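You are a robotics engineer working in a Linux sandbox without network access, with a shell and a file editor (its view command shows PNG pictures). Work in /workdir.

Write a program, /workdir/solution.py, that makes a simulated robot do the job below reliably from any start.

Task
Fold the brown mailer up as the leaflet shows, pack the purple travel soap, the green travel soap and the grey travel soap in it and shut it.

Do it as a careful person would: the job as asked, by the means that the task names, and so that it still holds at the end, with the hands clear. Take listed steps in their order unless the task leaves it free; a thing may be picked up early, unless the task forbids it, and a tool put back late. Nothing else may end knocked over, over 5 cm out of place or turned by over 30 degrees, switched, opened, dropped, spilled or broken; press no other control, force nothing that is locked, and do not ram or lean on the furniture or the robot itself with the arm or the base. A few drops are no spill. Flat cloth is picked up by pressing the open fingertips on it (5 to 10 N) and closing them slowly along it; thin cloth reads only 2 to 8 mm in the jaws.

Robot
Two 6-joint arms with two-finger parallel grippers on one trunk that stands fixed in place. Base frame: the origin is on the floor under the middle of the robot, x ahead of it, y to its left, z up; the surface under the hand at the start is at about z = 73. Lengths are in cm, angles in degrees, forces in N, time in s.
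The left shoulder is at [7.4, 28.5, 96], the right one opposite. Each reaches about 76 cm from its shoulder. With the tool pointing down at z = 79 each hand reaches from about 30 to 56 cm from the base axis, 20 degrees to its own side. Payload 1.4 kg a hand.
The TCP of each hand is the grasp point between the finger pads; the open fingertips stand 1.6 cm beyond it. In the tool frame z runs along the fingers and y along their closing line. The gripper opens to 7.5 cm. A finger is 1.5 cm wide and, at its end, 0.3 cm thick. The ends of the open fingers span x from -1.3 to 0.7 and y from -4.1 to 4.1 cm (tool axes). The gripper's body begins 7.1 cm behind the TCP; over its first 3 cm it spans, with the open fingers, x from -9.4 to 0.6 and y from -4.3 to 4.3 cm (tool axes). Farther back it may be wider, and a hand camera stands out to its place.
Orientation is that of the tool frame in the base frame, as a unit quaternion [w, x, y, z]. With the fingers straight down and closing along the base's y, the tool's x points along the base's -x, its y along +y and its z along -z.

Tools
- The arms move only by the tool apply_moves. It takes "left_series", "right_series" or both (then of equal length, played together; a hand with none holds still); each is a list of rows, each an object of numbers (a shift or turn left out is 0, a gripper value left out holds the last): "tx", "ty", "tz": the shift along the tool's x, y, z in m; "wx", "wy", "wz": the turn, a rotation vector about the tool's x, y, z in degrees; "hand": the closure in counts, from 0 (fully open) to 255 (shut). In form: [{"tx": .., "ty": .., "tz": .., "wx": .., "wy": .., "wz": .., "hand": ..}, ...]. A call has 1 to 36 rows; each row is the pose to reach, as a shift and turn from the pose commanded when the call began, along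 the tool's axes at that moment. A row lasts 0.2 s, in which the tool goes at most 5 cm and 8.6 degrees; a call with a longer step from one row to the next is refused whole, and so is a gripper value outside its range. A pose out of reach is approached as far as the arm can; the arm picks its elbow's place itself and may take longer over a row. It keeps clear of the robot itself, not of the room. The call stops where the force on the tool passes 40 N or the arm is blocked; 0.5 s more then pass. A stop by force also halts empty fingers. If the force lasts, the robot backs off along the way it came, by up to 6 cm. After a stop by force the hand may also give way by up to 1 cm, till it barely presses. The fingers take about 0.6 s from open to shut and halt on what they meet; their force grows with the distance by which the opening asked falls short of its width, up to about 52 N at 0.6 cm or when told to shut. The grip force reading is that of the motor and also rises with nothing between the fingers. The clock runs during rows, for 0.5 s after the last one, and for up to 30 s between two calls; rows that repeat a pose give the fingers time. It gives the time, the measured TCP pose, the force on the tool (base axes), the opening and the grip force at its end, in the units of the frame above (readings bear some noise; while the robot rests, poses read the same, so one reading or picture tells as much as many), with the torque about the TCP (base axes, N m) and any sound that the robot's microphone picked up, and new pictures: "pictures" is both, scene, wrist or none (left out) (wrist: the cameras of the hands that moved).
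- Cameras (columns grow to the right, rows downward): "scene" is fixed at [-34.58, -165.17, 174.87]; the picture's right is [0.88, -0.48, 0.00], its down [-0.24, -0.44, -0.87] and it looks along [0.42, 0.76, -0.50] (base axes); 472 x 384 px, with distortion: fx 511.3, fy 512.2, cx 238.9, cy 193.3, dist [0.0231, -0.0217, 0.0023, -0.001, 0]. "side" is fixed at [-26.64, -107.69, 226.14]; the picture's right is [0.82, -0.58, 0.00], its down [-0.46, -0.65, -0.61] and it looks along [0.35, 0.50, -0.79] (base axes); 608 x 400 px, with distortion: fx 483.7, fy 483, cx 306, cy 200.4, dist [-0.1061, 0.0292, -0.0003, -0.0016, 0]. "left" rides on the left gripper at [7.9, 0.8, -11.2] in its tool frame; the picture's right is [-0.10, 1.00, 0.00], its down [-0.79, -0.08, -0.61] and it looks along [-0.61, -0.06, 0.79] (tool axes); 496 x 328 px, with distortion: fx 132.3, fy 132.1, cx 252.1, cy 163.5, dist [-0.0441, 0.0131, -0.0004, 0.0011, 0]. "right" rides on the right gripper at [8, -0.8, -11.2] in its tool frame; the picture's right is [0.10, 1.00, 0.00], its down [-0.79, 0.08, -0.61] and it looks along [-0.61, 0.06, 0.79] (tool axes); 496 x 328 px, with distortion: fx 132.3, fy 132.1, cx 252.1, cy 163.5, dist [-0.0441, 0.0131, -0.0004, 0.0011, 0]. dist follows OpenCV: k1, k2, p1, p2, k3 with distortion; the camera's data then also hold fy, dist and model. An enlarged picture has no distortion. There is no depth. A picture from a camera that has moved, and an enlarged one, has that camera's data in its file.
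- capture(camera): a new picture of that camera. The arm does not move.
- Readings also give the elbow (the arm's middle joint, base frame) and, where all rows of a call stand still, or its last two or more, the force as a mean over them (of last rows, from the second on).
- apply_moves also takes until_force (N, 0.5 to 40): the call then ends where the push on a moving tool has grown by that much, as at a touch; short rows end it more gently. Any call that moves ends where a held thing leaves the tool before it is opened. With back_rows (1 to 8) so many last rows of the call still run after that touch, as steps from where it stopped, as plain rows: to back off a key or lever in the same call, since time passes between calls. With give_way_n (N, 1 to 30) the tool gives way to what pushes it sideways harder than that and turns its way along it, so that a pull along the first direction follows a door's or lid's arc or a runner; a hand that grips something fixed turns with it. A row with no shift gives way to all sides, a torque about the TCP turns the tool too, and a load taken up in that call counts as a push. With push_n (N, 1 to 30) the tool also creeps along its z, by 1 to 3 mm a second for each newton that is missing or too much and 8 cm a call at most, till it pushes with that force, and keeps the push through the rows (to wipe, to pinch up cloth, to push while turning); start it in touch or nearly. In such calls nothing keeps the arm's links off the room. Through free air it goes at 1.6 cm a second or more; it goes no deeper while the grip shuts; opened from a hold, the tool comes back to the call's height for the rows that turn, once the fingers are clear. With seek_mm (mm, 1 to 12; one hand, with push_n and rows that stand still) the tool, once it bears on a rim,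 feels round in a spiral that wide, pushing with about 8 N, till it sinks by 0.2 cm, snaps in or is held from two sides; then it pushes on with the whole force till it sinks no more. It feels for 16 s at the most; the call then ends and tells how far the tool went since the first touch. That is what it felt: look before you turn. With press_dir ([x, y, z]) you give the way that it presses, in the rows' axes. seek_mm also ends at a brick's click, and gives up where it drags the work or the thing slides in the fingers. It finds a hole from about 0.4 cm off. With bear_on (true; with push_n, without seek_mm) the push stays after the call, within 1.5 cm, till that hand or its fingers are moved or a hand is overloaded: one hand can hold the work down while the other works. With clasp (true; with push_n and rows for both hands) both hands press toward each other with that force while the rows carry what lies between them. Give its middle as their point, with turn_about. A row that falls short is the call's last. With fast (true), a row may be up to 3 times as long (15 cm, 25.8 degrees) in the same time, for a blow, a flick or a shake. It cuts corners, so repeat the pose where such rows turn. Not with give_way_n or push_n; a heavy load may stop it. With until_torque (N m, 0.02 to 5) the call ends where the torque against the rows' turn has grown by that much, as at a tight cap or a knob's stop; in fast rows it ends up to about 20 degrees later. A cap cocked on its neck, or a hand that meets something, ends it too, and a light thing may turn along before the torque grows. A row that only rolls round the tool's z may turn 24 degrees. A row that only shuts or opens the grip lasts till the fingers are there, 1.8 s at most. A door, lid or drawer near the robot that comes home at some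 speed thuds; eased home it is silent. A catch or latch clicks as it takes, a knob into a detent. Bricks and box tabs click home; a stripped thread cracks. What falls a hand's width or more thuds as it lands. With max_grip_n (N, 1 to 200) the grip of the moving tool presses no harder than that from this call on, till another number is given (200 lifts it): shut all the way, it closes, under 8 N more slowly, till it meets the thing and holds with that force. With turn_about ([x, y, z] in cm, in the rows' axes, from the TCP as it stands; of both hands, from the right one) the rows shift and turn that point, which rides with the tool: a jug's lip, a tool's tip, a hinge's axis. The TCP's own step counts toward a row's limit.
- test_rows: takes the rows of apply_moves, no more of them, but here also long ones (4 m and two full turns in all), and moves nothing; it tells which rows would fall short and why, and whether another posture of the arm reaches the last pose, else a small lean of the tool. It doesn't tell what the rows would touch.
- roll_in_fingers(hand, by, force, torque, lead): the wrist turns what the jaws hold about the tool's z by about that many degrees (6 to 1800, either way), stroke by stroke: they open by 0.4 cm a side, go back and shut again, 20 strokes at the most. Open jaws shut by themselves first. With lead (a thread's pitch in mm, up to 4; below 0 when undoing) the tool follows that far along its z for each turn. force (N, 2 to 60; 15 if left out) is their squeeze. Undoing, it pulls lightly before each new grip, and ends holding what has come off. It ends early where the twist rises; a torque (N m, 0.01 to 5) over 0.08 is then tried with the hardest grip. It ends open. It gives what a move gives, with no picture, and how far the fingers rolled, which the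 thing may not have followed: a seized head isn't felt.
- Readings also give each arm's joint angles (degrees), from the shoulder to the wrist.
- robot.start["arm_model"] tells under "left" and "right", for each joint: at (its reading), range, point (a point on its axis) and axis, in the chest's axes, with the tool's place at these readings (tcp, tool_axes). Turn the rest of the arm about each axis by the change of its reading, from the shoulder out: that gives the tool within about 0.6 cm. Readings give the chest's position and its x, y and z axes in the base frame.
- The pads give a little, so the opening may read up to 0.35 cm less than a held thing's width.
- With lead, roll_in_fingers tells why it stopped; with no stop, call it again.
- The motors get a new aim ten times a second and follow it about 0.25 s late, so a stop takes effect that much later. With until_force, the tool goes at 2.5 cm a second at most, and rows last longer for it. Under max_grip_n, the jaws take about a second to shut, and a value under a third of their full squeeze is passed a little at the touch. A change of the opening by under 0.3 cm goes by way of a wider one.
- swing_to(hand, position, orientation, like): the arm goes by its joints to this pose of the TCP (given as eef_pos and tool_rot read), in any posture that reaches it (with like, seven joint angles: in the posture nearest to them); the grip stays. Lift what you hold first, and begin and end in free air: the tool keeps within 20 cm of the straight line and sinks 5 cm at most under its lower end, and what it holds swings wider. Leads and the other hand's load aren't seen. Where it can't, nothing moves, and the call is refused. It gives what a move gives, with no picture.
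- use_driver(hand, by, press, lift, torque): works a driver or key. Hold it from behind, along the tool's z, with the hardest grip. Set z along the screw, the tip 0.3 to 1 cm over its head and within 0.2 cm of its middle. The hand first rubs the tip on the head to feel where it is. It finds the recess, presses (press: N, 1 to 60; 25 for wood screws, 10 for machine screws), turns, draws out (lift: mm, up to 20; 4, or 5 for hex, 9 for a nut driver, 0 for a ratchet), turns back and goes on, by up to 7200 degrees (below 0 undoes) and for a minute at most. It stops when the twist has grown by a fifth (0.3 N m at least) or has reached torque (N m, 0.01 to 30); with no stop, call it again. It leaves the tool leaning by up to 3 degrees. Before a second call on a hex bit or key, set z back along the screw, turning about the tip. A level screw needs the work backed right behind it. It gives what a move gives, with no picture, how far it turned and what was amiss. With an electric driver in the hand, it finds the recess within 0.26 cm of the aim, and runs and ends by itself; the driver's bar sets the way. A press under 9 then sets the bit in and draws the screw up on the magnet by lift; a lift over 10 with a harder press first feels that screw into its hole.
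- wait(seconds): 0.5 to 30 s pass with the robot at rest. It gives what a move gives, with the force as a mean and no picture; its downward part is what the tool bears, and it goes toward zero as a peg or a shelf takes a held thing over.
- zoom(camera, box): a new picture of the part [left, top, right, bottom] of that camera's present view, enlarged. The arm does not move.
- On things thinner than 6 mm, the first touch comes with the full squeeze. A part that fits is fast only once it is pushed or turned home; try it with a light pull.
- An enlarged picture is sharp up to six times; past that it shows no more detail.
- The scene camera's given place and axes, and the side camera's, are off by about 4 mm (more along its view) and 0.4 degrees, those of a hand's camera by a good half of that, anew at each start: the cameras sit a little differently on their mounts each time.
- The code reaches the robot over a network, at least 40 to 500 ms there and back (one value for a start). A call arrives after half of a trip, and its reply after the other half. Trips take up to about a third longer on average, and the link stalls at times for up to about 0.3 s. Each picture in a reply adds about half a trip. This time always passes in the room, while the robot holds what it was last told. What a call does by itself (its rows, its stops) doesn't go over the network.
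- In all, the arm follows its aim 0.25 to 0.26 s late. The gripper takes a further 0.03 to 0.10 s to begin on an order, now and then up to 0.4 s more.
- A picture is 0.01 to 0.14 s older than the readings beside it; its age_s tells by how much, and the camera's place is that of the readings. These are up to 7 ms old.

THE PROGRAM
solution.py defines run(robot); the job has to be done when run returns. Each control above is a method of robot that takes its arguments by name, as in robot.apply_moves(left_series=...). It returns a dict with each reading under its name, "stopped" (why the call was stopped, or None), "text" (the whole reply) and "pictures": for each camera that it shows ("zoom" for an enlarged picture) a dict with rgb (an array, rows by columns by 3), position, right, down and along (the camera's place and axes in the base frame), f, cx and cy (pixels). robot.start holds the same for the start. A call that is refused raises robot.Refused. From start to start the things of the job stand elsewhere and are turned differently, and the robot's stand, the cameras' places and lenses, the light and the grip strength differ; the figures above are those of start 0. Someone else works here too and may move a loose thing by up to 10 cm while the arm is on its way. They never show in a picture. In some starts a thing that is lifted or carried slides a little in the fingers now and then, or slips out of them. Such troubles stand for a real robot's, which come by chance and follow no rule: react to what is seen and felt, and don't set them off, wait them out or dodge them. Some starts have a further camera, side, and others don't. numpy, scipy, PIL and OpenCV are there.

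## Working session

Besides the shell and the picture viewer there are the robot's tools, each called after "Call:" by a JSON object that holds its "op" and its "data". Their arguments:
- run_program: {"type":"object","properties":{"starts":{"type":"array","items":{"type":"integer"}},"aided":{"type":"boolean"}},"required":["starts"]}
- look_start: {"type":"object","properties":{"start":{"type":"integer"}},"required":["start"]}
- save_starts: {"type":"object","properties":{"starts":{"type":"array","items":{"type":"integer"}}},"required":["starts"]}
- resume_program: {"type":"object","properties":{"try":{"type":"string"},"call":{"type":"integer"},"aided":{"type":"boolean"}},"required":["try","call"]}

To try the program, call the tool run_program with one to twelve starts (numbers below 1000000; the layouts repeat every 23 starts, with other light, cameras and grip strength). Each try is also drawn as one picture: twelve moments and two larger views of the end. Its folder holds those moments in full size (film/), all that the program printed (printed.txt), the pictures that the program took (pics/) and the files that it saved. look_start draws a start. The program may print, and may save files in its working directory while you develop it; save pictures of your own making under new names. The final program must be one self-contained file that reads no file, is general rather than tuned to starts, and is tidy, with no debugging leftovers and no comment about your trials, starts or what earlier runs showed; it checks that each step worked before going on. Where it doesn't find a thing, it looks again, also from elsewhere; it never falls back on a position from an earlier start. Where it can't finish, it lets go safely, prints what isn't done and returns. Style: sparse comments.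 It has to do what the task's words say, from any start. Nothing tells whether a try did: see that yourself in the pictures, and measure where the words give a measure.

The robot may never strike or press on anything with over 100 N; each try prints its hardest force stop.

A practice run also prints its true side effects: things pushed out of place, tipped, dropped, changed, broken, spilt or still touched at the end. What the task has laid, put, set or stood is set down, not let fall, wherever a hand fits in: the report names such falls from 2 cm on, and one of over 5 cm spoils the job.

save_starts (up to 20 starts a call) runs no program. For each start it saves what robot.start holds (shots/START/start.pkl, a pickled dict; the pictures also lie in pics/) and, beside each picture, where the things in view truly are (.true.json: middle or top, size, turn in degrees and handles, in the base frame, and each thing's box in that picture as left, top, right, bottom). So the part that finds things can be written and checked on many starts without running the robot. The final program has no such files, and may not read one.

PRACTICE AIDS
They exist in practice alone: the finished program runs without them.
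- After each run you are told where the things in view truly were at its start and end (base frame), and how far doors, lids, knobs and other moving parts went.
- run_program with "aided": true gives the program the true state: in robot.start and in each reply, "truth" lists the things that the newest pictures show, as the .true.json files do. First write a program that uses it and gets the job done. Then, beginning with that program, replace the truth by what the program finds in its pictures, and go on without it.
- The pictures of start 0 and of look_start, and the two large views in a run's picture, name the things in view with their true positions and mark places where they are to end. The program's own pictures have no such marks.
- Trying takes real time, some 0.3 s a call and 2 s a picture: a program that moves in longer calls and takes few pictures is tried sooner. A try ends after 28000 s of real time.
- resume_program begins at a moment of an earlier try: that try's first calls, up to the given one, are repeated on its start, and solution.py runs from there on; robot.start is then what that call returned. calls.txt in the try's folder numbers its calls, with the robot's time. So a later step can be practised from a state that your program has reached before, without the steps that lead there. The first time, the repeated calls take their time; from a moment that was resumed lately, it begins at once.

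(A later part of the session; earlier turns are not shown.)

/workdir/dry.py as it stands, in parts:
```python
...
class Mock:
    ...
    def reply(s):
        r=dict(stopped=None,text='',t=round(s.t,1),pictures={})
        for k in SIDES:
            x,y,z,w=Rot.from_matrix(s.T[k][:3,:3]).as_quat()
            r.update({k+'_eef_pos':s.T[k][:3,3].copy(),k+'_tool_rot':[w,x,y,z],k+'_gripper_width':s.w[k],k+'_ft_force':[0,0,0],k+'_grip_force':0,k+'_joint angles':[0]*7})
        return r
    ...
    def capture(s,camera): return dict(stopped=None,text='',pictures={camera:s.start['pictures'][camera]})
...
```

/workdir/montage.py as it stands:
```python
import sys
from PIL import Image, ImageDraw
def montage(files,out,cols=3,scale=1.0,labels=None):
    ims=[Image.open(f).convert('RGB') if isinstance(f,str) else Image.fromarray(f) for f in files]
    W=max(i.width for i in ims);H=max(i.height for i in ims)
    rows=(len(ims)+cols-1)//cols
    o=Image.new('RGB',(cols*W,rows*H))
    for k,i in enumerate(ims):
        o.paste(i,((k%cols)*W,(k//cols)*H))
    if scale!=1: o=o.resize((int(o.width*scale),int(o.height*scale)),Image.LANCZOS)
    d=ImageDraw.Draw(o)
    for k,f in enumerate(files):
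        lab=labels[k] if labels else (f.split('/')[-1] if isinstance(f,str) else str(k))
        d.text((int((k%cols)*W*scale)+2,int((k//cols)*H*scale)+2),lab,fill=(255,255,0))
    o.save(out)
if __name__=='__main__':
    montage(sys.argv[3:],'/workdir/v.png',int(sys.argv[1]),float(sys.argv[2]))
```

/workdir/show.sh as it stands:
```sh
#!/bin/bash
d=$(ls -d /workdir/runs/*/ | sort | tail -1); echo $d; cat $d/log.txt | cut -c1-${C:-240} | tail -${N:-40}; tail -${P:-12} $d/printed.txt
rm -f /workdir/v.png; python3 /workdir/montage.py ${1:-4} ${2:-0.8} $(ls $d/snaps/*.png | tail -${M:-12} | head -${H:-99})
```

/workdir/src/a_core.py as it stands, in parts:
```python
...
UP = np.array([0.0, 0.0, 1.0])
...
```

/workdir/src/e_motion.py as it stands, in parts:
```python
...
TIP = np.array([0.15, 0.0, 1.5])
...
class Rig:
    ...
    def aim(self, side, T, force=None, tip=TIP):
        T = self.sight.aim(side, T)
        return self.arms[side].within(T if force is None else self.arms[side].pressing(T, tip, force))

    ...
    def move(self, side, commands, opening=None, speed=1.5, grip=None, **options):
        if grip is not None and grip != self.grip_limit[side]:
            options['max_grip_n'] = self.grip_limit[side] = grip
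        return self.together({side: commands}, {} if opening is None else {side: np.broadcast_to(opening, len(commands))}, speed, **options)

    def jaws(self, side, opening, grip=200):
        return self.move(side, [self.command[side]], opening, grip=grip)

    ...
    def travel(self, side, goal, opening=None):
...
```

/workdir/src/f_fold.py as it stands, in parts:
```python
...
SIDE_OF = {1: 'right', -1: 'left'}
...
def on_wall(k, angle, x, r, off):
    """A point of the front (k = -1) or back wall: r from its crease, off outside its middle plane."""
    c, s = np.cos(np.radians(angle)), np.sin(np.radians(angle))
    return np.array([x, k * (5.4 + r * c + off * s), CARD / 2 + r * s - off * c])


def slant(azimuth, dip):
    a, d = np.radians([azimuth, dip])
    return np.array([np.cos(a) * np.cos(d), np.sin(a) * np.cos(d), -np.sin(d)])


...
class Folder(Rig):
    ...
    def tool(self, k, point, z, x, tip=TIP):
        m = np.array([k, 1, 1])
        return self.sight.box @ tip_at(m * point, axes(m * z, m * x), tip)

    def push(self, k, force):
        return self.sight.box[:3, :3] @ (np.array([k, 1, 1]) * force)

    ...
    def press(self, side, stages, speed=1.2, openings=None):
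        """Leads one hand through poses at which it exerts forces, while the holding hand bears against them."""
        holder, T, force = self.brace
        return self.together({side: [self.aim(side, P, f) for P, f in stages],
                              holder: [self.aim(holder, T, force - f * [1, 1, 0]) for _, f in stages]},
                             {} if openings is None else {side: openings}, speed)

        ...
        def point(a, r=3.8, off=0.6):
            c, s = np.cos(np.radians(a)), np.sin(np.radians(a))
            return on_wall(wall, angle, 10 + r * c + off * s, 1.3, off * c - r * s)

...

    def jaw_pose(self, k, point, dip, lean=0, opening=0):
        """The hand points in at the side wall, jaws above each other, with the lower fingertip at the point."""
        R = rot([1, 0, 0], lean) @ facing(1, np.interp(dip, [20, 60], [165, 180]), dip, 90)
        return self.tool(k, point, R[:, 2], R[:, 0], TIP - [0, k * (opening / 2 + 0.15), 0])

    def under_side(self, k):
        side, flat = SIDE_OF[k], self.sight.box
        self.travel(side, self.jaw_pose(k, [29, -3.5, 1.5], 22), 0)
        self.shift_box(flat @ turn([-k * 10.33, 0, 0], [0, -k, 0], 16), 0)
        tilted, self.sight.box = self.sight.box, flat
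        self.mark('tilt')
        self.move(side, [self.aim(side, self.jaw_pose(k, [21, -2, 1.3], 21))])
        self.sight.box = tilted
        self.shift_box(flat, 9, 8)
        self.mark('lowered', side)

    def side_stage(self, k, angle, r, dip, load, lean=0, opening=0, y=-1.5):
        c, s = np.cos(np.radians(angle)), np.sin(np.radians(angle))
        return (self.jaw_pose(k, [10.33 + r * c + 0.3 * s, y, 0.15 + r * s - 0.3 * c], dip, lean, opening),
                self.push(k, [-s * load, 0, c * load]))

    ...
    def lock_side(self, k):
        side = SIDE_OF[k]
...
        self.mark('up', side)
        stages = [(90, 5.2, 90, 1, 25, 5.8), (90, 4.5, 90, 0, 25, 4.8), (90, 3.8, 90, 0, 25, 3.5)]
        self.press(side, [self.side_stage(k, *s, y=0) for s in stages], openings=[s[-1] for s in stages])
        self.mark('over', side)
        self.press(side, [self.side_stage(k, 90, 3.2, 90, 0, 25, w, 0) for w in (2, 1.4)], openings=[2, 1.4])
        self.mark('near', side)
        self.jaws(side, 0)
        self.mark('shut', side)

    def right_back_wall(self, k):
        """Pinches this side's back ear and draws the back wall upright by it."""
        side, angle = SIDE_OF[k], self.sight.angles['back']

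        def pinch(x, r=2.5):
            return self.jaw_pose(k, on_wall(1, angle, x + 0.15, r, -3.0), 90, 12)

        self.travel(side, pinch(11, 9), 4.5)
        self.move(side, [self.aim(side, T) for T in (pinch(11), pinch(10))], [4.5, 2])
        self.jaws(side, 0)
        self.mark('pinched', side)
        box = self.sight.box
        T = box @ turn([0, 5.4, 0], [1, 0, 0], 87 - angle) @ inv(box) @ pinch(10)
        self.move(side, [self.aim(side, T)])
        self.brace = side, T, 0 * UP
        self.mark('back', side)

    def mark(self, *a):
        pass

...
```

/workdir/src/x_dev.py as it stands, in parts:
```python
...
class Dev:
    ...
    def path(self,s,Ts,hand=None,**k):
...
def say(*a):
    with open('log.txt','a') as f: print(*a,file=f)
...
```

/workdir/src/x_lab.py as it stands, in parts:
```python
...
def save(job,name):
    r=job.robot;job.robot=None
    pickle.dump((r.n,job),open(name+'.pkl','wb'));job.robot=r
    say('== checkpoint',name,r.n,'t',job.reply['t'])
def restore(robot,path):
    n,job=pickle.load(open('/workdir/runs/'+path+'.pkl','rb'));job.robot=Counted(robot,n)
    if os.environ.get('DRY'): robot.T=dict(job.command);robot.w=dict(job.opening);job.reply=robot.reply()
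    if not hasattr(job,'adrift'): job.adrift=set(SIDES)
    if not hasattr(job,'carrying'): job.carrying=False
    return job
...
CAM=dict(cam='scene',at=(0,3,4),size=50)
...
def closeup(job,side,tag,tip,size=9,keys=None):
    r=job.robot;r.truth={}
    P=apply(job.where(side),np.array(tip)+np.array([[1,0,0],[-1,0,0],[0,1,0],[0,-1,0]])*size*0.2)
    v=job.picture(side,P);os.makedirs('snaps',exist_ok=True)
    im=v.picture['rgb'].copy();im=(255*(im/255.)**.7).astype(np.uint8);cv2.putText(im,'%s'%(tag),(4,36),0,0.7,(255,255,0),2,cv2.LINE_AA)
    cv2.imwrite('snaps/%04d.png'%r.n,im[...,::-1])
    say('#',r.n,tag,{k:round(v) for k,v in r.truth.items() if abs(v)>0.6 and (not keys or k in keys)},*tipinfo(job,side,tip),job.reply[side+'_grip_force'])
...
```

View /workdir/v.png

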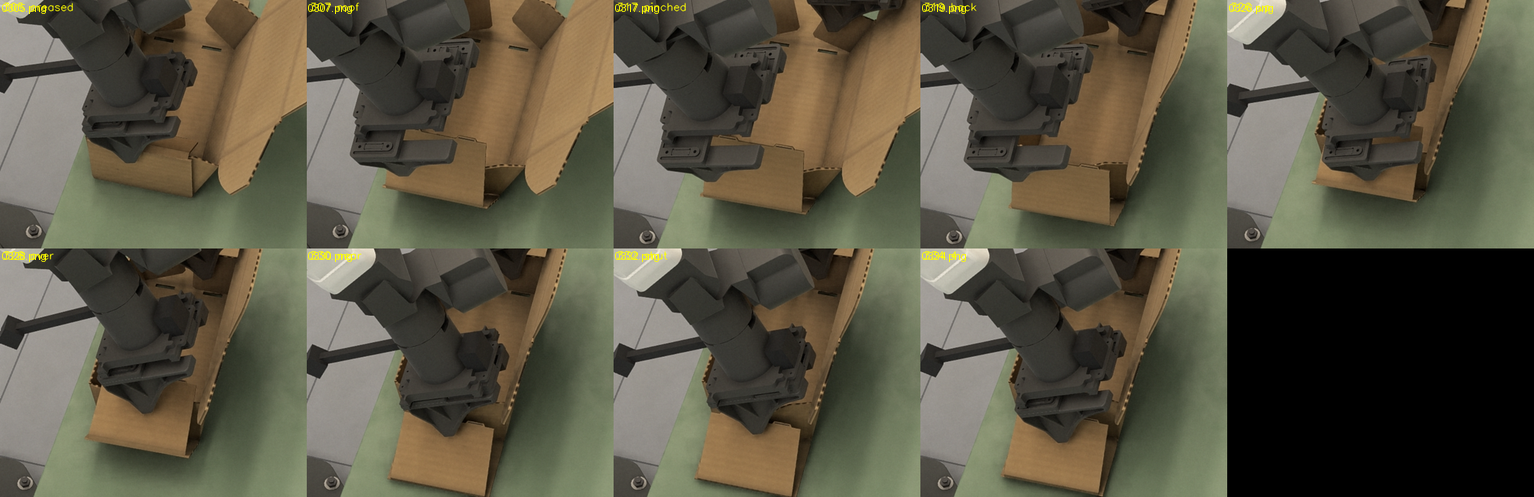

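```bash
cd /workdir; python3 - <<'E'
s=open('src/f_fold.py').read()
a=s.index("        self.travel(side, self.jaw_pose(k, [18, 0, 8]");b=s.index("        self.mark('up', side)")
s=s[:a]+'''        self.travel(side, self.jaw_pose(k, [20, -1, 3], 22, 0, 6), 6)
        stages = [(30, 5.5, 22, 0, 0, 6), (45, 5.5, 22, 0.5, 0, 6), (60, 5.5, 22, 1, 0, 6), (75, 5.5, 25, 1.5, 0, 6), (90, 5.5, 30, 2, 2, 6)]
        self.press(side, [self.side_stage(k, *s, y=-0.5) for s in stages], openings=[s[-1] for s in stages])
        self.mark('up0', side)
        stages = [(90, 5.5, 45, 2, 8, 6), (90, 5.5, 65, 2, 18, 6), (90, 5.5, 78, 2, 22, 6)]
        self.press(side, [self.side_stage(k, *s, y=-0.5) for s in stages], openings=[s[-1] for s in stages])
'''+s[b:]
open('src/f_fold.py','w').write(s)
E
cat > solution.py <<'E'
import sys
sys.path.insert(0,'/workdir/src')
from x_lab import *
DRY=os.environ.get('DRY')
CAM.update(cam='scene',at=(4,0,6),size=34)
def run(robot):
    j=restore(robot,'063_start14/upright');S=j.sight
    j.lock_side(1)
    save(j,'shut')
    j.jaws('right',4);j.mark('4','right')
E
python3 dry.py 14
```

```text
== checkpoint shut 334 t 13.3
robot time 14 cpu 1
```

Call:
{"op": "resume_program", "data": {"try": "063_start14", "call": 322, "aided": true}}

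```text
start 14: the program ran to its end; ended at 565 s after 14 calls; force stops 0; side effects: parcel left back ear is still touched; parcel right side is still touched; parcel right inner is still touched; picture: runs/064_start14/film.png
truly, at the start (base frame, cm): brown mailer middle [46.9, -2.9, 73.1], turned -85.0 degrees; travel soap middle [42.4, 25.9, 73.9], turned 11.0 degrees; brown mailer inside top [47.3, -2.8, 73.3], turned -85.0 degrees; travel soap middle [54.5, 37.3, 73.9], turned 102.0 degrees; travel soap middle [49.8, -45.8, 73.9], turned -98.0 degrees; brown mailer left front ear middle [36.9, 8.7, 73.1], turned to -0.0 degrees (shut 90.0, open 0.0); brown mailer left wall top middle [45.2, 15.0, 73.1], turned to 0.0 degrees (shut 90.0, open 0.0); brown mailer left inner wall middle [44.9, 19.0, 73.1], turned to 0.0 degrees (shut 90.0, open 0.0); brown mailer left outer wall middle [45.6, 11.1, 73.1], turned to -0.0 degrees (shut 90.0, open 0.0); brown mailer front wall middle [37.9, -3.7, 73.1], turned to -0.0 degrees (shut 90.0, open 0.0); brown mailer right front ear middle [39.1, -16.0, 73.1], turned to -0.0 degrees (shut 90.0, open 0.0); brown mailer left back ear middle [54.6, 10.3, 73.1], turned to 0.0 degrees (shut 90.0, open 0.0); brown mailer right outer wall middle [48.1, -16.8, 73.1], turned to -0.0 degrees (shut 90.0, open 0.0); brown mailer right wall top middle [48.5, -20.8, 73.1], turned to 0.0 degrees (shut 90.0, open 0.0); brown mailer right inner wall middle [48.8, -24.7, 73.1], turned to 0.0 degrees (shut 90.0, open 0.0); brown mailer back wall middle [55.9, -2.0, 73.1], turned to -0.0 degrees (shut 90.0, open 0.0)
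truly, at the end (base frame, cm): brown mailer middle [43.5, 0.4, 73.2], turned -79.0 degrees; travel soap middle [42.0, 46.9, 73.9], turned 11.0 degrees; brown mailer inside top [43.9, 0.5, 73.3], turned -79.0 degrees; travel soap middle [54.5, 37.3, 73.9], turned 102.0 degrees; travel soap middle [49.8, -45.8, 73.9], turned -98.0 degrees; brown mailer left back ear middle [44.7, 11.2, 76.8], turned to 81.4 degrees (shut 90.0, open 0.0); brown mailer right front ear middle [41.9, -10.1, 76.9], turned to 89.0 degrees (shut 90.0, open 0.0); brown mailer right inner wall middle [44.9, -7.2, 78.0], turned to 88.4 degrees (shut 90.0, open 0.0); brown mailer right wall top middle [45.4, -9.7, 80.7], turned to 55.3 degrees (shut 90.0, open 0.0); brown mailer right outer wall middle [45.4, -9.8, 76.8], turned to 87.7 degrees (shut 90.0, open 0.0); brown mailer left front ear middle [37.9, 10.4, 76.9], turned to 69.5 degrees (shut 90.0, open 0.0); brown mailer left outer wall middle [40.8, 14.2, 73.2], turned to 0.3 degrees (shut 90.0, open 0.0); brown mailer right back ear middle [48.5, -8.8, 76.8], turned to 89.2 degrees (shut 90.0, open 0.0); brown mailer left wall top middle [40.1, 18.1, 73.2], turned to 0.1 degrees (shut 90.0, open 0.0); brown mailer front wall middle [37.7, -0.7, 76.7], turned to 82.3 degrees (shut 90.0, open 0.0); brown mailer left lid wing middle [48.1, 13.5, 85.5], turned to 1.2 degrees (shut 90.0, open 0.0)
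truly, parts that move: brown mailer left front ear turns from 90 (shut) to 0 (open) degrees: -0 at the start, -0 to 69.7 on the way, 69.5 at the end; brown mailer left wall top turns from 90 (shut) to 0 (open) degrees: 0 at the start, 0 to 0.1 on the way, 0.1 at the end; brown mailer left inner wall turns from 90 (shut) to 0 (open) degrees: 0 at the start, 0 to 0 on the way, 0 at the end; brown mailer left outer wall turns from 90 (shut) to 0 (open) degrees: -0 at the start, -0 to 1.5 on the way, 0.3 at the end; brown mailer front wall turns from 90 (shut) to 0 (open) degrees: -0 at the start, -0 to 86.9 on the way, 82.3 at the end; brown mailer right front ear turns from 90 (shut) to 0 (open) degrees: -0 at the start, -0 to 90 on the way, 89 at the end; brown mailer left back ear turns from 90 (shut) to 0 (open) degrees: 0 at the start, 0 to 88.7 on the way, 81.4 at the end; brown mailer right outer wall turns from 90 (shut) to 0 (open) degrees: -0 at the start, -0 to 90.3 on the way, 87.7 at the end
```

```bash
cd /workdir; N=40 M=6 C=220 ./show.sh 3 0.75
```

```text
/workdir/runs/064_start14/
# 326 up0 ([41.7, 0.6], 73.2, -87.0, 0) {'topR': 31, 'ear_bL': 89, 'innerR': 36, 'ear_fL': 70, 'outerR': 90, 'ear_fR': 90, 'ear_bR': 90, 'wingR': -1, 'wingL': 1}
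      tip [ 9.09 -0.44  8.21] F [-1.7 -0.5 -0.4] w 6.05
# 328 up ([42.9, 0.5], 73.4, -82.0, 1) {'ear_bL': 85, 'innerR': 63, 'ear_fR': 88, 'topR': 53, 'outerR': 84, 'ear_fL': 70, 'outerL': 2, 'ear_bR': 89, 'front': 82, 'wingL': 1}
      tip [ 8.21 -0.71  5.95] F [-2.5 -0.2  0.4] w 6.05
# 330 over ([43.2, 0.9], 73.2, -81.0, 0) {'ear_bL': 84, 'ear_fR': 90, 'topR': 65, 'innerR': 77, 'outerR': 90, 'ear_fL': 70, 'ear_bR': 90, 'front': 82, 'wingL': 1}
      tip [ 9.1  -0.08  4.7 ] F [-1.3  1.8 -4.9] w 3.55
# 332 near ([43.2, 1.0], 73.2, -81.0, 0) {'ear_bL': 84, 'ear_fR': 90, 'innerR': 105, 'topR': 70, 'outerR': 90, 'ear_fL': 70, 'ear_bR': 90, 'wingL': 1, 'front': 82}
      tip [10.03  0.09  4.21] F [-1.2  1.9 -5.3] w 1.34
# 334 shut ([43.3, 1.1], 73.2, -82.0, 0) {'ear_bL': 85, 'ear_fR': 90, 'innerR': 109, 'outerR': 90, 'topR': 71, 'ear_fL': 70, 'ear_bR': 90, 'wingL': 1, 'front': 82}
      tip [10.06 -0.05  4.09] F [-1.2  1.5 -4.9] w 0.91
== checkpoint shut 334 t 563.1
# 336 4 ([43.5, 0.4], 73.2, -79.0, 0) {'ear_bL': 81, 'ear_fR': 89, 'innerR': 88, 'topR': 55, 'outerR': 88, 'ear_fL': 70, 'ear_bR': 89, 'front': 82, 'wingL': 1}
      tip [9.7  0.22 4.11] F [-0.3  0.9 -3.5] w 4.03
```

View /workdir/v.png

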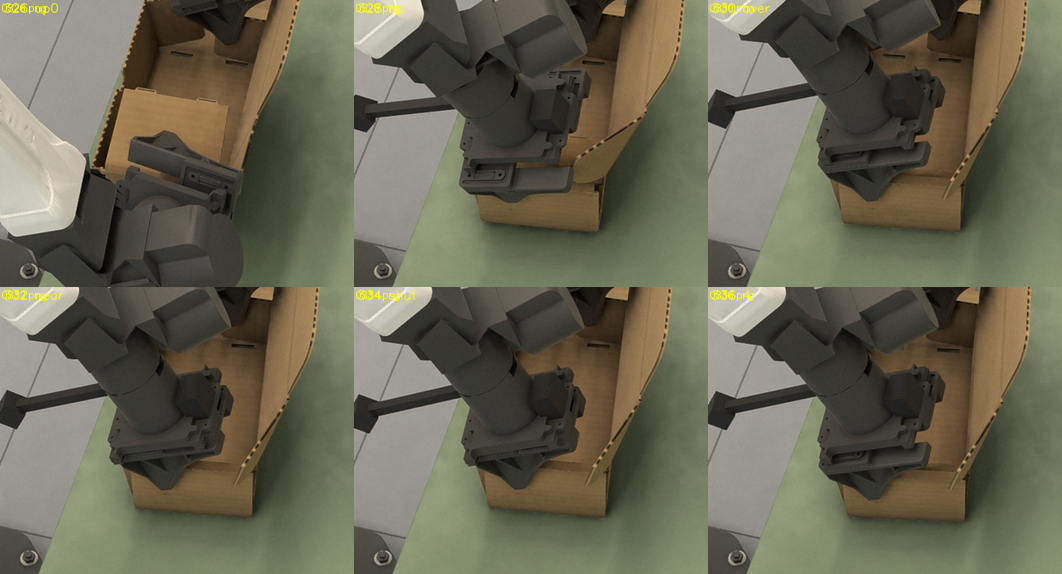

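```bash
cd /workdir; python3 - <<'E'
s=open('src/f_fold.py').read()
a=s.index("    def jaw_pose");b=s.index("    def under_side")
s=s[:a]+'''    def jaw_pose(self, k, point, dip, opening=0, lean=27):
        """The hand points in at the side wall, jaws above each other, with the lower fingertip at the point."""
        z = slant(180, dip) + [0, np.tan(np.radians(lean)), 0]
        return self.tool(k, point, z, np.array([0, -1.0, 0]), TIP - [0, k * (opening / 2 + 0.15), 0])

'''+s[b:]
a=s.index("    def side_stage");b=s.index("    def right_back_wall")
s=s[:a]+'''    def side_sweep(self, k, stages, y=-0.5):
        """stages: the outer wall's angle, the lower fingertip's height on it, the hand's dip, its push and its opening."""
        poses = []
        for angle, r, dip, load, opening in stages:
            c, s = np.cos(np.radians(angle)), np.sin(np.radians(angle))
            poses.append((self.jaw_pose(k, [10.33 + r * c + 0.3 * s, y, 0.15 + r * s - 0.3 * c], dip, opening),
                          self.push(k, [-s * load, 0, c * load])))
        self.press(SIDE_OF[k], poses, openings=[s[-1] for s in stages])
        self.mark(str(stages[-1]), SIDE_OF[k])

    def raise_side(self, k):
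        side = SIDE_OF[k]
        self.side_sweep(k, [(12, 8, 23, 1, 0), (20, 6.2, 23, 1, 0), (40, 6, 23, 2, 0), (60, 6, 24, 2, 0), (75, 6, 25, 2.5, 0), (90, 6, 27, 3, 0)])

    def lock_side(self, k):
        side = SIDE_OF[k]
        self.travel(side, self.jaw_pose(k, [20, -1, 3], 24, 6), 6)
        self.side_sweep(k, [(30, 5.5, 24, 0, 6), (45, 5.5, 24, 0.5, 6), (60, 5.5, 24, 1, 6), (75, 5.5, 26, 1.5, 6), (90, 5.5, 30, 2, 6)])
        self.side_sweep(k, [(90, 5.5, 45, 2, 6), (90, 5.5, 65, 2, 6)])

'''+s[b:]
s=s.replace("on_wall(1, angle, x + 0.15, r, -3.0), 90, 12)","on_wall(1, angle, x + 0.15, r, -3.0), 90, 0, 12)")
s=s.replace("self.jaw_pose(k, [29, -3.5, 1.5], 22)","self.jaw_pose(k, [29, -3.5, 1.5], 24)").replace("self.jaw_pose(k, [21, -2, 1.3], 21)","self.jaw_pose(k, [21, -2, 1.3], 23)")
open('src/f_fold.py','w').write(s)
E
cat > solution.py <<'E'
import sys
sys.path.insert(0,'/workdir/src')
from x_lab import *
DRY=os.environ.get('DRY')
CAM.update(cam='scene',at=(7,2,6),size=22)
def run(robot):
    j=restore(robot,'063_start14/upright');S=j.sight
    j.lock_side(1)
    save(j,'half')
    j.side_sweep(1,[(90,6.3,55,1,4),(90,6.4,50,1,2.0)])
    for f in (6,14,22):
        j.press('right',[(j.jaw_pose(1,[10.63,-.5,6.4],50,2.0),-f*UP)]);j.mark('f%d'%f,'right');j.robot.capture(camera='side');say(j.robot.truth)
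    closeup(j,'right','pressed',TIP,20);closeup(j,'left','pressed',TIP,60)
E
python3 dry.py 14
```

```text
== checkpoint half 328 t 9.8
robot time 13 cpu 0
```

Call:
{"op": "resume_program", "data": {"try": "063_start14", "call": 322, "aided": true}}

```text
start 14: the program ran to its end; ended at 565 s after 19 calls; force stops 0; side effects: parcel left back ear is still touched; parcel right side is still touched; parcel right inner is still touched; picture: runs/065_start14/film.png
truly, at the start (base frame, cm): brown mailer middle [46.9, -2.9, 73.1], turned -85.0 degrees; travel soap middle [42.4, 25.9, 73.9], turned 11.0 degrees; brown mailer inside top [47.3, -2.8, 73.3], turned -85.0 degrees; travel soap middle [54.5, 37.3, 73.9], turned 102.0 degrees; travel soap middle [49.8, -45.8, 73.9], turned -98.0 degrees; brown mailer left front ear middle [36.9, 8.7, 73.1], turned to -0.0 degrees (shut 90.0, open 0.0); brown mailer left wall top middle [45.2, 15.0, 73.1], turned to 0.0 degrees (shut 90.0, open 0.0); brown mailer left inner wall middle [44.9, 19.0, 73.1], turned to 0.0 degrees (shut 90.0, open 0.0); brown mailer left outer wall middle [45.6, 11.1, 73.1], turned to -0.0 degrees (shut 90.0, open 0.0); brown mailer front wall middle [37.9, -3.7, 73.1], turned to -0.0 degrees (shut 90.0, open 0.0); brown mailer right front ear middle [39.1, -16.0, 73.1], turned to -0.0 degrees (shut 90.0, open 0.0); brown mailer left back ear middle [54.6, 10.3, 73.1], turned to 0.0 degrees (shut 90.0, open 0.0); brown mailer right outer wall middle [48.1, -16.8, 73.1], turned to -0.0 degrees (shut 90.0, open 0.0); brown mailer right wall top middle [48.5, -20.8, 73.1], turned to 0.0 degrees (shut 90.0, open 0.0); brown mailer right inner wall middle [48.8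, -24.7, 73.1], turned to 0.0 degrees (shut 90.0, open 0.0); brown mailer back wall middle [55.9, -2.0, 73.1], turned to -0.0 degrees (shut 90.0, open 0.0)
truly, at the end (base frame, cm): brown mailer middle [41.1, 0.8, 73.1], turned -91.0 degrees; travel soap middle [42.0, 46.9, 73.9], turned 11.0 degrees; brown mailer inside top [41.5, 0.8, 73.3], turned -91.0 degrees; travel soap middle [54.5, 37.3, 73.9], turned 102.0 degrees; travel soap middle [49.8, -45.8, 73.9], turned -98.0 degrees; brown mailer right wall top middle [41.0, -9.6, 80.6], turned to 61.3 degrees (shut 90.0, open 0.0); brown mailer left back ear middle [44.4, 10.7, 76.8], turned to 91.3 degrees (shut 90.0, open 0.0); brown mailer right outer wall middle [41.0, -9.7, 76.8], turned to 87.4 degrees (shut 90.0, open 0.0); brown mailer right inner wall middle [41.1, -7.0, 78.0], turned to 81.4 degrees (shut 90.0, open 0.0); brown mailer right front ear middle [37.6, -9.2, 76.9], turned to 88.9 degrees (shut 90.0, open 0.0); brown mailer right back ear middle [44.2, -9.3, 76.8], turned to 89.2 degrees (shut 90.0, open 0.0); brown mailer left front ear middle [37.6, 11.7, 76.9], turned to 69.5 degrees (shut 90.0, open 0.0); brown mailer left outer wall middle [41.3, 14.8, 73.2], turned to 0.6 degrees (shut 90.0, open 0.0); brown mailer right lid wing middle [48.1, -11.2, 85.5], turned to 1.3 degrees (shut 90.0, open 0.0); brown mailer left wall top middle [41.3, 18.8, 73.2], turned to 0.1 degrees (shut 90.0, open 0.0); brown mailer left lid wing middle [48.3, 12.6, 85.5], turned to 1.2 degrees (shut 90.0, open 0.0)
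truly, parts that move: brown mailer left front ear turns from 90 (shut) to 0 (open) degrees: -0 at the start, -0 to 69.5 on the way, 69.5 at the end; brown mailer left wall top turns from 90 (shut) to 0 (open) degrees: 0 at the start, 0 to 0.1 on the way, 0.1 at the end; brown mailer left inner wall turns from 90 (shut) to 0 (open) degrees: 0 at the start, 0 to 0 on the way, 0 at the end; brown mailer left outer wall turns from 90 (shut) to 0 (open) degrees: -0 at the start, -0 to 1.1 on the way, 0.6 at the end; brown mailer front wall turns from 90 (shut) to 0 (open) degrees: -0 at the start, -0 to 82.4 on the way, 82.4 at the end; brown mailer right front ear turns from 90 (shut) to 0 (open) degrees: -0 at the start, -0 to 90 on the way, 88.9 at the end; brown mailer left back ear turns from 90 (shut) to 0 (open) degrees: 0 at the start, 0 to 92.2 on the way, 91.3 at the end; brown mailer right outer wall turns from 90 (shut) to 0 (open) degrees: -0 at the start, -0 to 90.3 on the way, 87.4 at the end
```

```bash
cd /workdir; N=40 M=8 C=260 ./show.sh 4 0.75
```

```text
/workdir/runs/065_start14/
# 326 (90, 5.5, 30, 2, 6) ([41.5, 0.7], 73.2, -88.0, 0) {'topR': 31, 'ear_bL': 90, 'innerR': 36, 'ear_fL': 70, 'outerR': 90, 'ear_fR': 90, 'ear_bR': 90, 'wingR': 1, 'wingL': 1}
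      tip [ 9.02 -0.74  8.27] F [-2.3  0.2 -1.1] w 6.05
# 328 (90, 5.5, 65, 2, 6) ([41.4, 0.8], 73.2, -89.0, 0) {'topR': 43, 'ear_bL': 91, 'innerR': 48, 'outerR': 90, 'ear_fL': 70, 'ear_fR': 90, 'ear_bR': 90, 'wingR': 1, 'wingL': 1}
      tip [ 7.64 -0.77  6.85] F [-1.6  0.5 -0.8] w 6.05
== checkpoint half 328 t 557.8
# 330 (90, 6.4, 50, 1, 2.0) ([41.3, 0.8], 73.4, -91.0, 1) {'topR': 57, 'ear_bL': 92, 'outerR': 86, 'innerR': 77, 'ear_fR': 89, 'ear_fL': 70, 'ear_bR': 89, 'outerL': 1, 'wingR': 1, 'wingL': 1}
      tip [ 9.92 -0.84  7.  ] F [-1.1  0.1  1.2] w 2.11
# 332 f6 ([41.1, 0.8], 73.1, -91.0, 0) {'topR': 57, 'ear_bL': 91, 'outerR': 86, 'innerR': 78, 'ear_fR': 89, 'ear_fL': 70, 'ear_bR': 89, 'wingR': 1, 'wingL': 1}
      tip [10.21 -1.12  6.4 ] F [-0.3 -0.1 -4.4] w 2.06
{'topR': 56.8, 'ear_bL': 91.3, 'outerR': 86.4, 'innerR': 77.5, 'ear_fR': 88.7, 'ear_fL': 69.5, 'ear_bR': 89.0, 'outerL': 0.6, 'wingR': 1.3, 'topL': 0.1, 'wingL': 1.2}
# 335 f14 ([41.1, 0.8], 73.1, -91.0, 0) {'topR': 58, 'ear_bL': 91, 'outerR': 87, 'innerR': 84, 'ear_fR': 89, 'ear_bR': 89, 'ear_fL': 70, 'wingR': 1, 'wingL': 1}
      tip [10.3  -1.24  6.07] F [  0.3  -0.7 -11.3] w 2.04
{'topR': 58.6, 'ear_bL': 91.3, 'outerR': 87.3, 'innerR': 83.4, 'ear_fR': 88.9, 'ear_bR': 89.1, 'ear_fL': 69.5, 'outerL': 0.6, 'wingR': 1.3, 'topL': 0.1, 'wingL': 1.2}
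# 338 f22 ([41.1, 0.8], 73.1, -91.0, 0) {'topR': 61, 'ear_bL': 91, 'outerR': 87, 'innerR': 82, 'ear_fR': 89, 'ear_bR': 89, 'ear_fL': 70, 'wingR': 1, 'wingL': 1}
      tip [10.32 -1.34  5.94] F [  0.7  -1.  -12.7] w 2.06
{'topR': 60.9, 'ear_bL': 91.3, 'outerR': 87.4, 'innerR': 81.7, 'ear_fR': 88.9, 'ear_bR': 89.2, 'ear_fL': 69.5, 'outerL': 0.6, 'wingR': 1.3, 'topL': 0.1, 'wingL': 1.2}
# 340 pressed {'topR': 61, 'ear_bL': 91, 'outerR': 87, 'innerR': 82, 'ear_fR': 89, 'ear_bR': 89, 'ear_fL': 70, 'wingR': 1, 'wingL': 1} tip [10.32 -1.34  5.94] F [  0.7  -1.  -12.7] w 2.06 4.6
# 341 pressed {'topR': 61, 'ear_bL': 91, 'outerR': 87, 'innerR': 81, 'ear_fR': 89, 'ear_bR': 89, 'ear_fL': 70, 'wingR': 1, 'wingL': 1} tip [-9.74  2.14  3.13] F [ 0.2  0.2 -1.4] w 0.22 51.2
```

View /workdir/v.png

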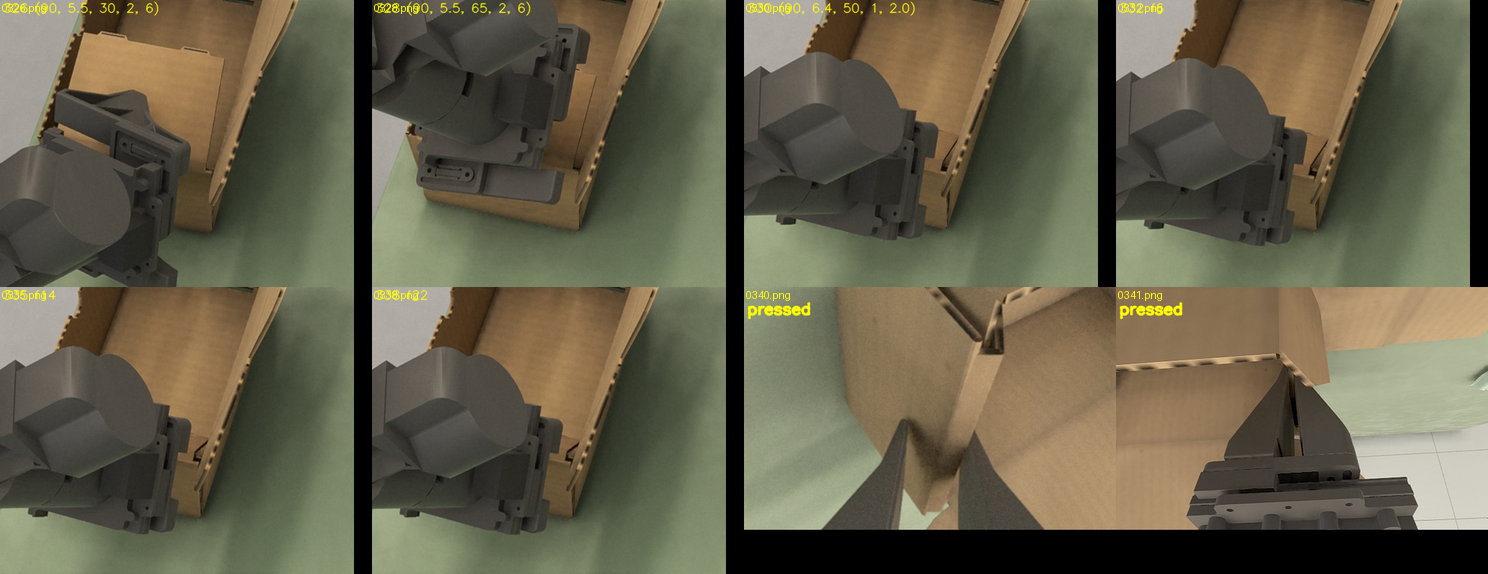

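```bash
cd /workdir; cat > solution.py <<'E'
import sys
sys.path.insert(0,'/workdir/src')
from x_lab import *
DRY=os.environ.get('DRY')
CAM.update(cam='scene',at=(7,2,6),size=22)
def run(robot):
    j=restore(robot,'065_start14/half');S=j.sight
    j.side_sweep(1,[(90,5.5,78,2,6.6),(90,4.3,90,1,6.2),(90,3,90,0,5.2),(90,2,90,0,3.9)],0.3)
    j.side_sweep(1,[(90,1.3,90,0,2.4)],0.3);closeup(j,'right','2.4',TIP,20)
    j.side_sweep(1,[(90,1,90,0,1.6)],0.3);closeup(j,'right','1.6',TIP,20)
    j.side_sweep(1,[(90,0.8,90,0,1.15)],0.3);closeup(j,'right','1.15',TIP,20)
    j.side_sweep(1,[(90,0.6,90,0,0.8)],0.3);closeup(j,'right','0.8',TIP,20)
    j.jaws('right',3);closeup(j,'right','3',TIP,20)
E
python3 dry.py 14
```

```text
robot time 6 cpu 0
```

Call:
{"op": "resume_program", "data": {"try": "065_start14", "call": 328, "aided": true}}

```text
start 14: the program ran to its end; ended at 568 s after 16 calls; force stops 0; side effects: parcel left back ear is still touched; parcel right inner is still touched; picture: runs/066_start14/film.png
truly, at the start (base frame, cm): brown mailer middle [46.9, -2.9, 73.1], turned -85.0 degrees; travel soap middle [42.4, 25.9, 73.9], turned 11.0 degrees; brown mailer inside top [47.3, -2.8, 73.3], turned -85.0 degrees; travel soap middle [54.5, 37.3, 73.9], turned 102.0 degrees; travel soap middle [49.8, -45.8, 73.9], turned -98.0 degrees; brown mailer left front ear middle [36.9, 8.7, 73.1], turned to -0.0 degrees (shut 90.0, open 0.0); brown mailer left wall top middle [45.2, 15.0, 73.1], turned to 0.0 degrees (shut 90.0, open 0.0); brown mailer left inner wall middle [44.9, 19.0, 73.1], turned to 0.0 degrees (shut 90.0, open 0.0); brown mailer left outer wall middle [45.6, 11.1, 73.1], turned to -0.0 degrees (shut 90.0,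 open 0.0); brown mailer front wall middle [37.9, -3.7, 73.1], turned to -0.0 degrees (shut 90.0, open 0.0); brown mailer right front ear middle [39.1, -16.0, 73.1], turned to -0.0 degrees (shut 90.0, open 0.0); brown mailer left back ear middle [54.6, 10.3, 73.1], turned to 0.0 degrees (shut 90.0, open 0.0); brown mailer right outer wall middle [48.1, -16.8, 73.1], turned to -0.0 degrees (shut 90.0, open 0.0); brown mailer right wall top middle [48.5, -20.8, 73.1], turned to 0.0 degrees (shut 90.0, open 0.0); brown mailer right inner wall middle [48.8, -24.7, 73.1], turned to 0.0 degrees (shut 90.0, open 0.0); brown mailer back wall middle [55.9, -2.0, 73.1], turned to -0.0 degrees (shut 90.0, open 0.0)
truly, at the end (base frame, cm): brown mailer middle [41.9, 1.0, 73.1], turned -87.0 degrees; travel soap middle [42.0, 46.9, 73.9], turned 11.0 degrees; brown mailer inside top [42.3, 1.0, 73.3], turned -87.0 degrees; travel soap middle [54.5, 37.3, 73.9], turned 102.0 degrees; travel soap middle [49.8, -45.8, 73.9], turned -98.0 degrees; brown mailer right outer wall middle [42.4, -9.3, 76.8], turned to 89.5 degrees (shut 90.0, open 0.0); brown mailer right inner wall middle [42.4, -8.2, 77.2], turned to 105.2 degrees (shut 90.0, open 0.0); brown mailer left back ear middle [44.6, 11.2, 76.8], turned to 89.0 degrees (shut 90.0, open 0.0); brown mailer right back ear middle [45.6, -8.8, 76.8], turned to 89.4 degrees (shut 90.0, open 0.0); brown mailer right front ear middle [39.0, -9.2, 76.9], turned to 89.4 degrees (shut 90.0, open 0.0); brown mailer right wall top middle [42.4, -9.0, 80.6], turned to 65.7 degrees (shut 90.0, open 0.0); brown mailer left front ear middle [37.8, 11.7, 76.9], turned to 69.5 degrees (shut 90.0, open 0.0); brown mailer left outer wall middle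 [41.2, 15.0, 73.2], turned to 0.3 degrees (shut 90.0, open 0.0); brown mailer left wall top middle [41.0, 19.0, 73.2], turned to 0.1 degrees (shut 90.0, open 0.0); brown mailer left lid wing middle [48.3, 13.3, 85.5], turned to 1.2 degrees (shut 90.0, open 0.0); brown mailer back wall middle [47.5, 1.3, 76.8], turned to 87.3 degrees (shut 90.0, open 0.0)
truly, parts that move: brown mailer left front ear turns from 90 (shut) to 0 (open) degrees: -0 at the start, -0 to 69.5 on the way, 69.5 at the end; brown mailer left wall top turns from 90 (shut) to 0 (open) degrees: 0 at the start, 0 to 0.1 on the way, 0.1 at the end; brown mailer left inner wall turns from 90 (shut) to 0 (open) degrees: 0 at the start, 0 to 0 on the way, 0 at the end; brown mailer left outer wall turns from 90 (shut) to 0 (open) degrees: -0 at the start, -0 to 0.4 on the way, 0.3 at the end; brown mailer front wall turns from 90 (shut) to 0 (open) degrees: -0 at the start, -0 to 82.4 on the way, 82.4 at the end; brown mailer right front ear turns from 90 (shut) to 0 (open) degrees: -0 at the start, -0 to 90 on the way, 89.4 at the end; brown mailer left back ear turns from 90 (shut) to 0 (open) degrees: 0 at the start, 0 to 90.8 on the way, 89 at the end; brown mailer right outer wall turns from 90 (shut) to 0 (open) degrees: -0 at the start, -0 to 90.3 on the way, 89.5 at the end
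```

```bash
cd /workdir; d=runs/$(ls runs | tail -1); grep -v " [0-9.]* {" $d/log.txt | cut -c1-230; python3 montage.py 3 0.9 $(ls $d/snaps/*.png | sed -n '3p;5p;7p;8p;9p;10p')
```

```text
# 330 (90, 2, 90, 0, 3.9) ([41.9, 0.9], 73.1, -87.0, 0) {'innerR': 76, 'ear_bL': 89, 'outerR': 90, 'topR': 72, 'ear_bR': 90, 'ear_fR': 90, 'ear_fL': 70, 'wingL': 1, 'back': 87}
      tip [8.53 0.86 3.12] F [-0.7  0.8 -4.1] w 3.91
# 332 (90, 1.3, 90, 0, 2.4) ([41.9, 1.0], 73.1, -87.0, 0) {'innerR': 90, 'outerR': 89, 'ear_bL': 89, 'ear_bR': 89, 'topR': 76, 'ear_fR': 89, 'ear_fL': 70, 'wingL': 1, 'back': 87}
      tip [9.28 0.88 2.4 ] F [-0.7  0.7 -4. ] w 2.35
# 335 (90, 1, 90, 0, 1.6) ([41.9, 1.0], 73.1, -87.0, 0) {'innerR': 102, 'outerR': 90, 'ear_bL': 89, 'ear_bR': 89, 'ear_fR': 89, 'topR': 72, 'ear_fL': 70, 'wingL': 1, 'back': 87}
      tip [9.59 0.9  2.04] F [-0.5  1.1 -4. ] w 1.58
# 338 (90, 0.8, 90, 0, 1.15) ([41.9, 1.0], 73.1, -87.0, 0) {'outerR': 90, 'innerR': 109, 'ear_bL': 89, 'ear_bR': 90, 'ear_fR': 90, 'topR': 69, 'ear_fL': 70, 'wingL': 1, 'back': 87}
      tip [9.79 0.88 1.76] F [-0.4  0.3 -3.2] w 1.1
# 341 (90, 0.6, 90, 0, 0.8) ([41.9, 1.0], 73.2, -87.0, 0) {'outerR': 90, 'innerR': 110, 'ear_bL': 89, 'ear_bR': 90, 'ear_fR': 90, 'topR': 70, 'ear_fL': 70, 'wingL': 1, 'back': 87}
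      tip [9.9  0.91 1.73] F [-0.4  0.7 -4.1] w 0.84
```

View /workdir/v.png

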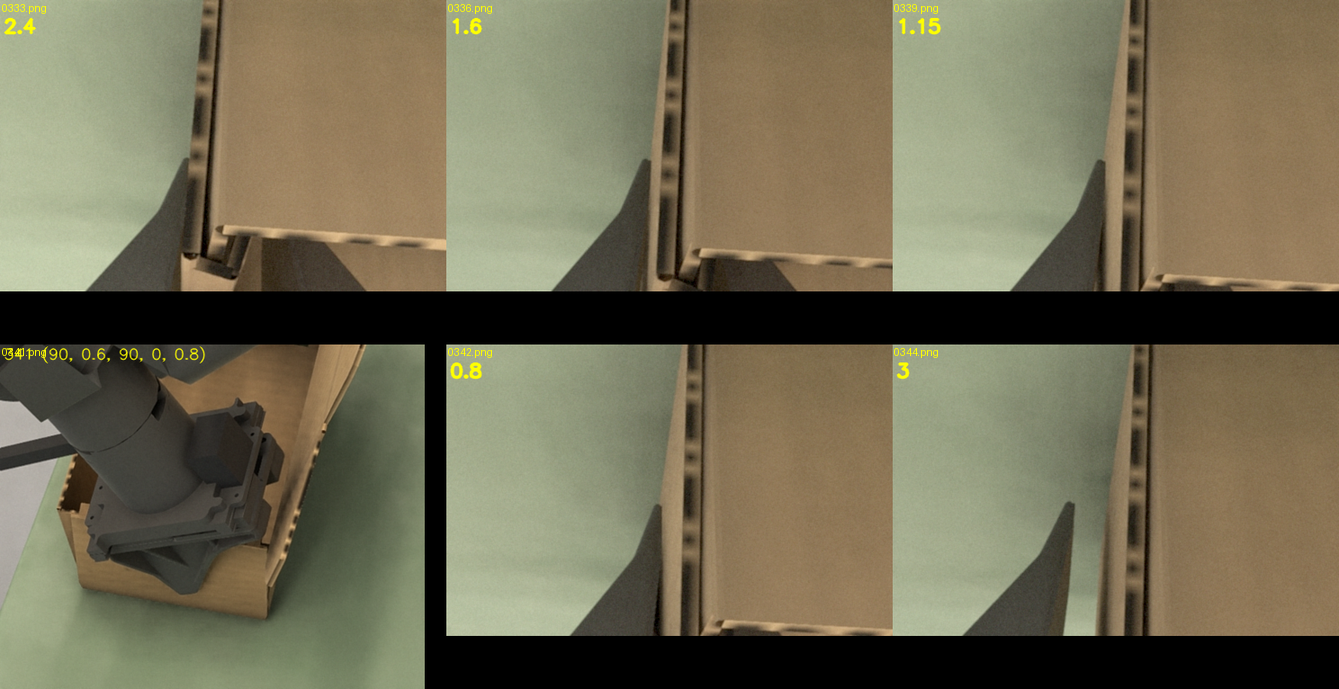

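```bash
cd /workdir; python3 - <<'E'
s=open('src/f_fold.py').read()
s=s.replace("def side_sweep(self, k, stages, y=-0.5):","def side_sweep(self, k, stages, y=-0.5, lean=27):").replace("0.3 * c], dip, opening),","0.3 * c], dip, opening, lean),")
open('src/f_fold.py','w').write(s)
E
cat > solution.py <<'E'
import sys
sys.path.insert(0,'/workdir/src')
from x_lab import *
DRY=os.environ.get('DRY')
CAM.update(cam='scene',at=(9,0,5),size=16)
def run(robot):
    j=restore(robot,'065_start14/half');S=j.sight
    j.side_sweep(1,[(90,5.5,78,2,6.6),(90,4.3,90,1,6.2),(90,3,90,0,5.2),(90,2,90,0,3.9)],1.0,32)
    j.side_sweep(1,[(90,1.5,90,0,2.4),(90,1.3,90,0,1.15)],1.7,38)
    for f in (8,18,28):
        j.move('right',[j.aim('right',j.jaw_pose(1,[10.63,1.7,1.1],90,1.15,38),-f*UP,np.array([0.6,0,-7.1]))]);j.mark('f%d'%f,'right');say(j.reply['right_ft_force'])
    j.jaws('right',0);j.mark('shut','right')
    j.jaws('right',3);j.mark('3','right')
    j.move('right',[j.aim('right',j.jaw_pose(1,[11.6,1.7,z],90,3,38)) for z in (1.5,9)]);j.mark('up','right')
E
python3 dry.py 14
```

```text
robot time 9 cpu 0
```

Call:
{"op": "resume_program", "data": {"try": "065_start14", "call": 328, "aided": true}}

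```text
start 14: the program ran to its end; ended at 571 s after 16 calls; force stops 1, the hardest at 40 N; side effects: parcel left back ear is still touched; parcel right side is still touched; parcel right inner is still touched; picture: runs/067_start14/film.png
truly, at the start (base frame, cm): brown mailer middle [46.9, -2.9, 73.1], turned -85.0 degrees; travel soap middle [42.4, 25.9, 73.9], turned 11.0 degrees; brown mailer inside top [47.3, -2.8, 73.3], turned -85.0 degrees; travel soap middle [54.5, 37.3, 73.9], turned 102.0 degrees; travel soap middle [49.8, -45.8, 73.9], turned -98.0 degrees; brown mailer left front ear middle [36.9, 8.7, 73.1], turned to -0.0 degrees (shut 90.0, open 0.0); brown mailer left wall top middle [45.2, 15.0, 73.1], turned to 0.0 degrees (shut 90.0, open 0.0); brown mailer left inner wall middle [44.9, 19.0, 73.1], turned to 0.0 degrees (shut 90.0, open 0.0); brown mailer left outer wall middle [45.6, 11.1, 73.1], turned to -0.0 degrees (shut 90.0, open 0.0); brown mailer front wall middle [37.9, -3.7, 73.1], turned to -0.0 degrees (shut 90.0, open 0.0); brown mailer right front ear middle [39.1, -16.0, 73.1], turned to -0.0 degrees (shut 90.0, open 0.0); brown mailer left back ear middle [54.6, 10.3, 73.1], turned to 0.0 degrees (shut 90.0, open 0.0); brown mailer right outer wall middle [48.1, -16.8, 73.1], turned to -0.0 degrees (shut 90.0, open 0.0); brown mailer right wall top middle [48.5, -20.8, 73.1], turned to 0.0 degrees (shut 90.0, open 0.0); brown mailer right inner wall middle [48.8, -24.7, 73.1], turned to 0.0 degrees (shut 90.0, open 0.0); brown mailer back wall middle [55.9, -2.0, 73.1], turned to -0.0 degrees (shut 90.0, open 0.0)
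truly, at the end (base frame, cm): brown mailer middle [42.3, 0.5, 73.3], turned -85.0 degrees; travel soap middle [42.0, 46.9, 73.9], turned 11.0 degrees; travel soap middle [54.5, 37.3, 73.9], turned 102.0 degrees; travel soap middle [49.8, -45.8, 73.9], turned -98.0 degrees; brown mailer right wall top middle [43.2, -10.3, 81.0], turned to 43.7 degrees (shut 90.0, open 0.0); brown mailer left back ear middle [44.7, 10.9, 76.8], turned to 87.1 degrees (shut 90.0, open 0.0); brown mailer right inner wall middle [42.9, -6.8, 79.8], turned to 75.2 degrees (shut 90.0, open 0.0); brown mailer right outer wall middle [43.2, -10.1, 77.1], turned to 83.6 degrees (shut 90.0, open 0.0); brown mailer left front ear middle [37.8, 11.1, 76.9], turned to 69.4 degrees (shut 90.0, open 0.0); brown mailer right front ear middle [39.6, -9.7, 77.2], turned to 88.2 degrees (shut 90.0, open 0.0); brown mailer left outer wall middle [41.2, 14.5, 73.2], turned to 0.6 degrees (shut 90.0, open 0.0); brown mailer right back ear middle [46.3, -9.2, 77.1], turned to 88.6 degrees (shut 90.0, open 0.0); brown mailer right lid wing middle [50.4, -10.6, 85.7], turned to 1.2 degrees (shut 90.0, open 0.0); brown mailer left wall top middle [40.9, 18.4, 73.2], turned to 0.1 degrees (shut 90.0, open 0.0); brown mailer left lid wing middle [48.5, 13.1, 85.5], turned to 1.2 degrees (shut 90.0, open 0.0); brown mailer back wall middle [47.9, 1.0, 77.0], turned to 86.2 degrees (shut 90.0, open 0.0)
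truly, parts that move: brown mailer left front ear turns from 90 (shut) to 0 (open) degrees: -0 at the start, -0 to 69.5 on the way, 69.4 at the end; brown mailer left wall top turns from 90 (shut) to 0 (open) degrees: 0 at the start, 0 to 0.1 on the way, 0.1 at the end; brown mailer left inner wall turns from 90 (shut) to 0 (open) degrees: 0 at the start, 0 to 0 on the way, 0 at the end; brown mailer left outer wall turns from 90 (shut) to 0 (open) degrees: -0 at the start, -0 to 0.6 on the way, 0.6 at the end; brown mailer front wall turns from 90 (shut) to 0 (open) degrees: -0 at the start, -0 to -0 on the way, -0 at the end; brown mailer right front ear turns from 90 (shut) to 0 (open) degrees: -0 at the start, -0 to 90 on the way, 88.2 at the end; brown mailer left back ear turns from 90 (shut) to 0 (open) degrees: 0 at the start, 0 to 90.7 on the way, 87.1 at the end; brown mailer right outer wall turns from 90 (shut) to 0 (open) degrees: -0 at the start, -0 to 90.3 on the way, 83.6 at the end
```

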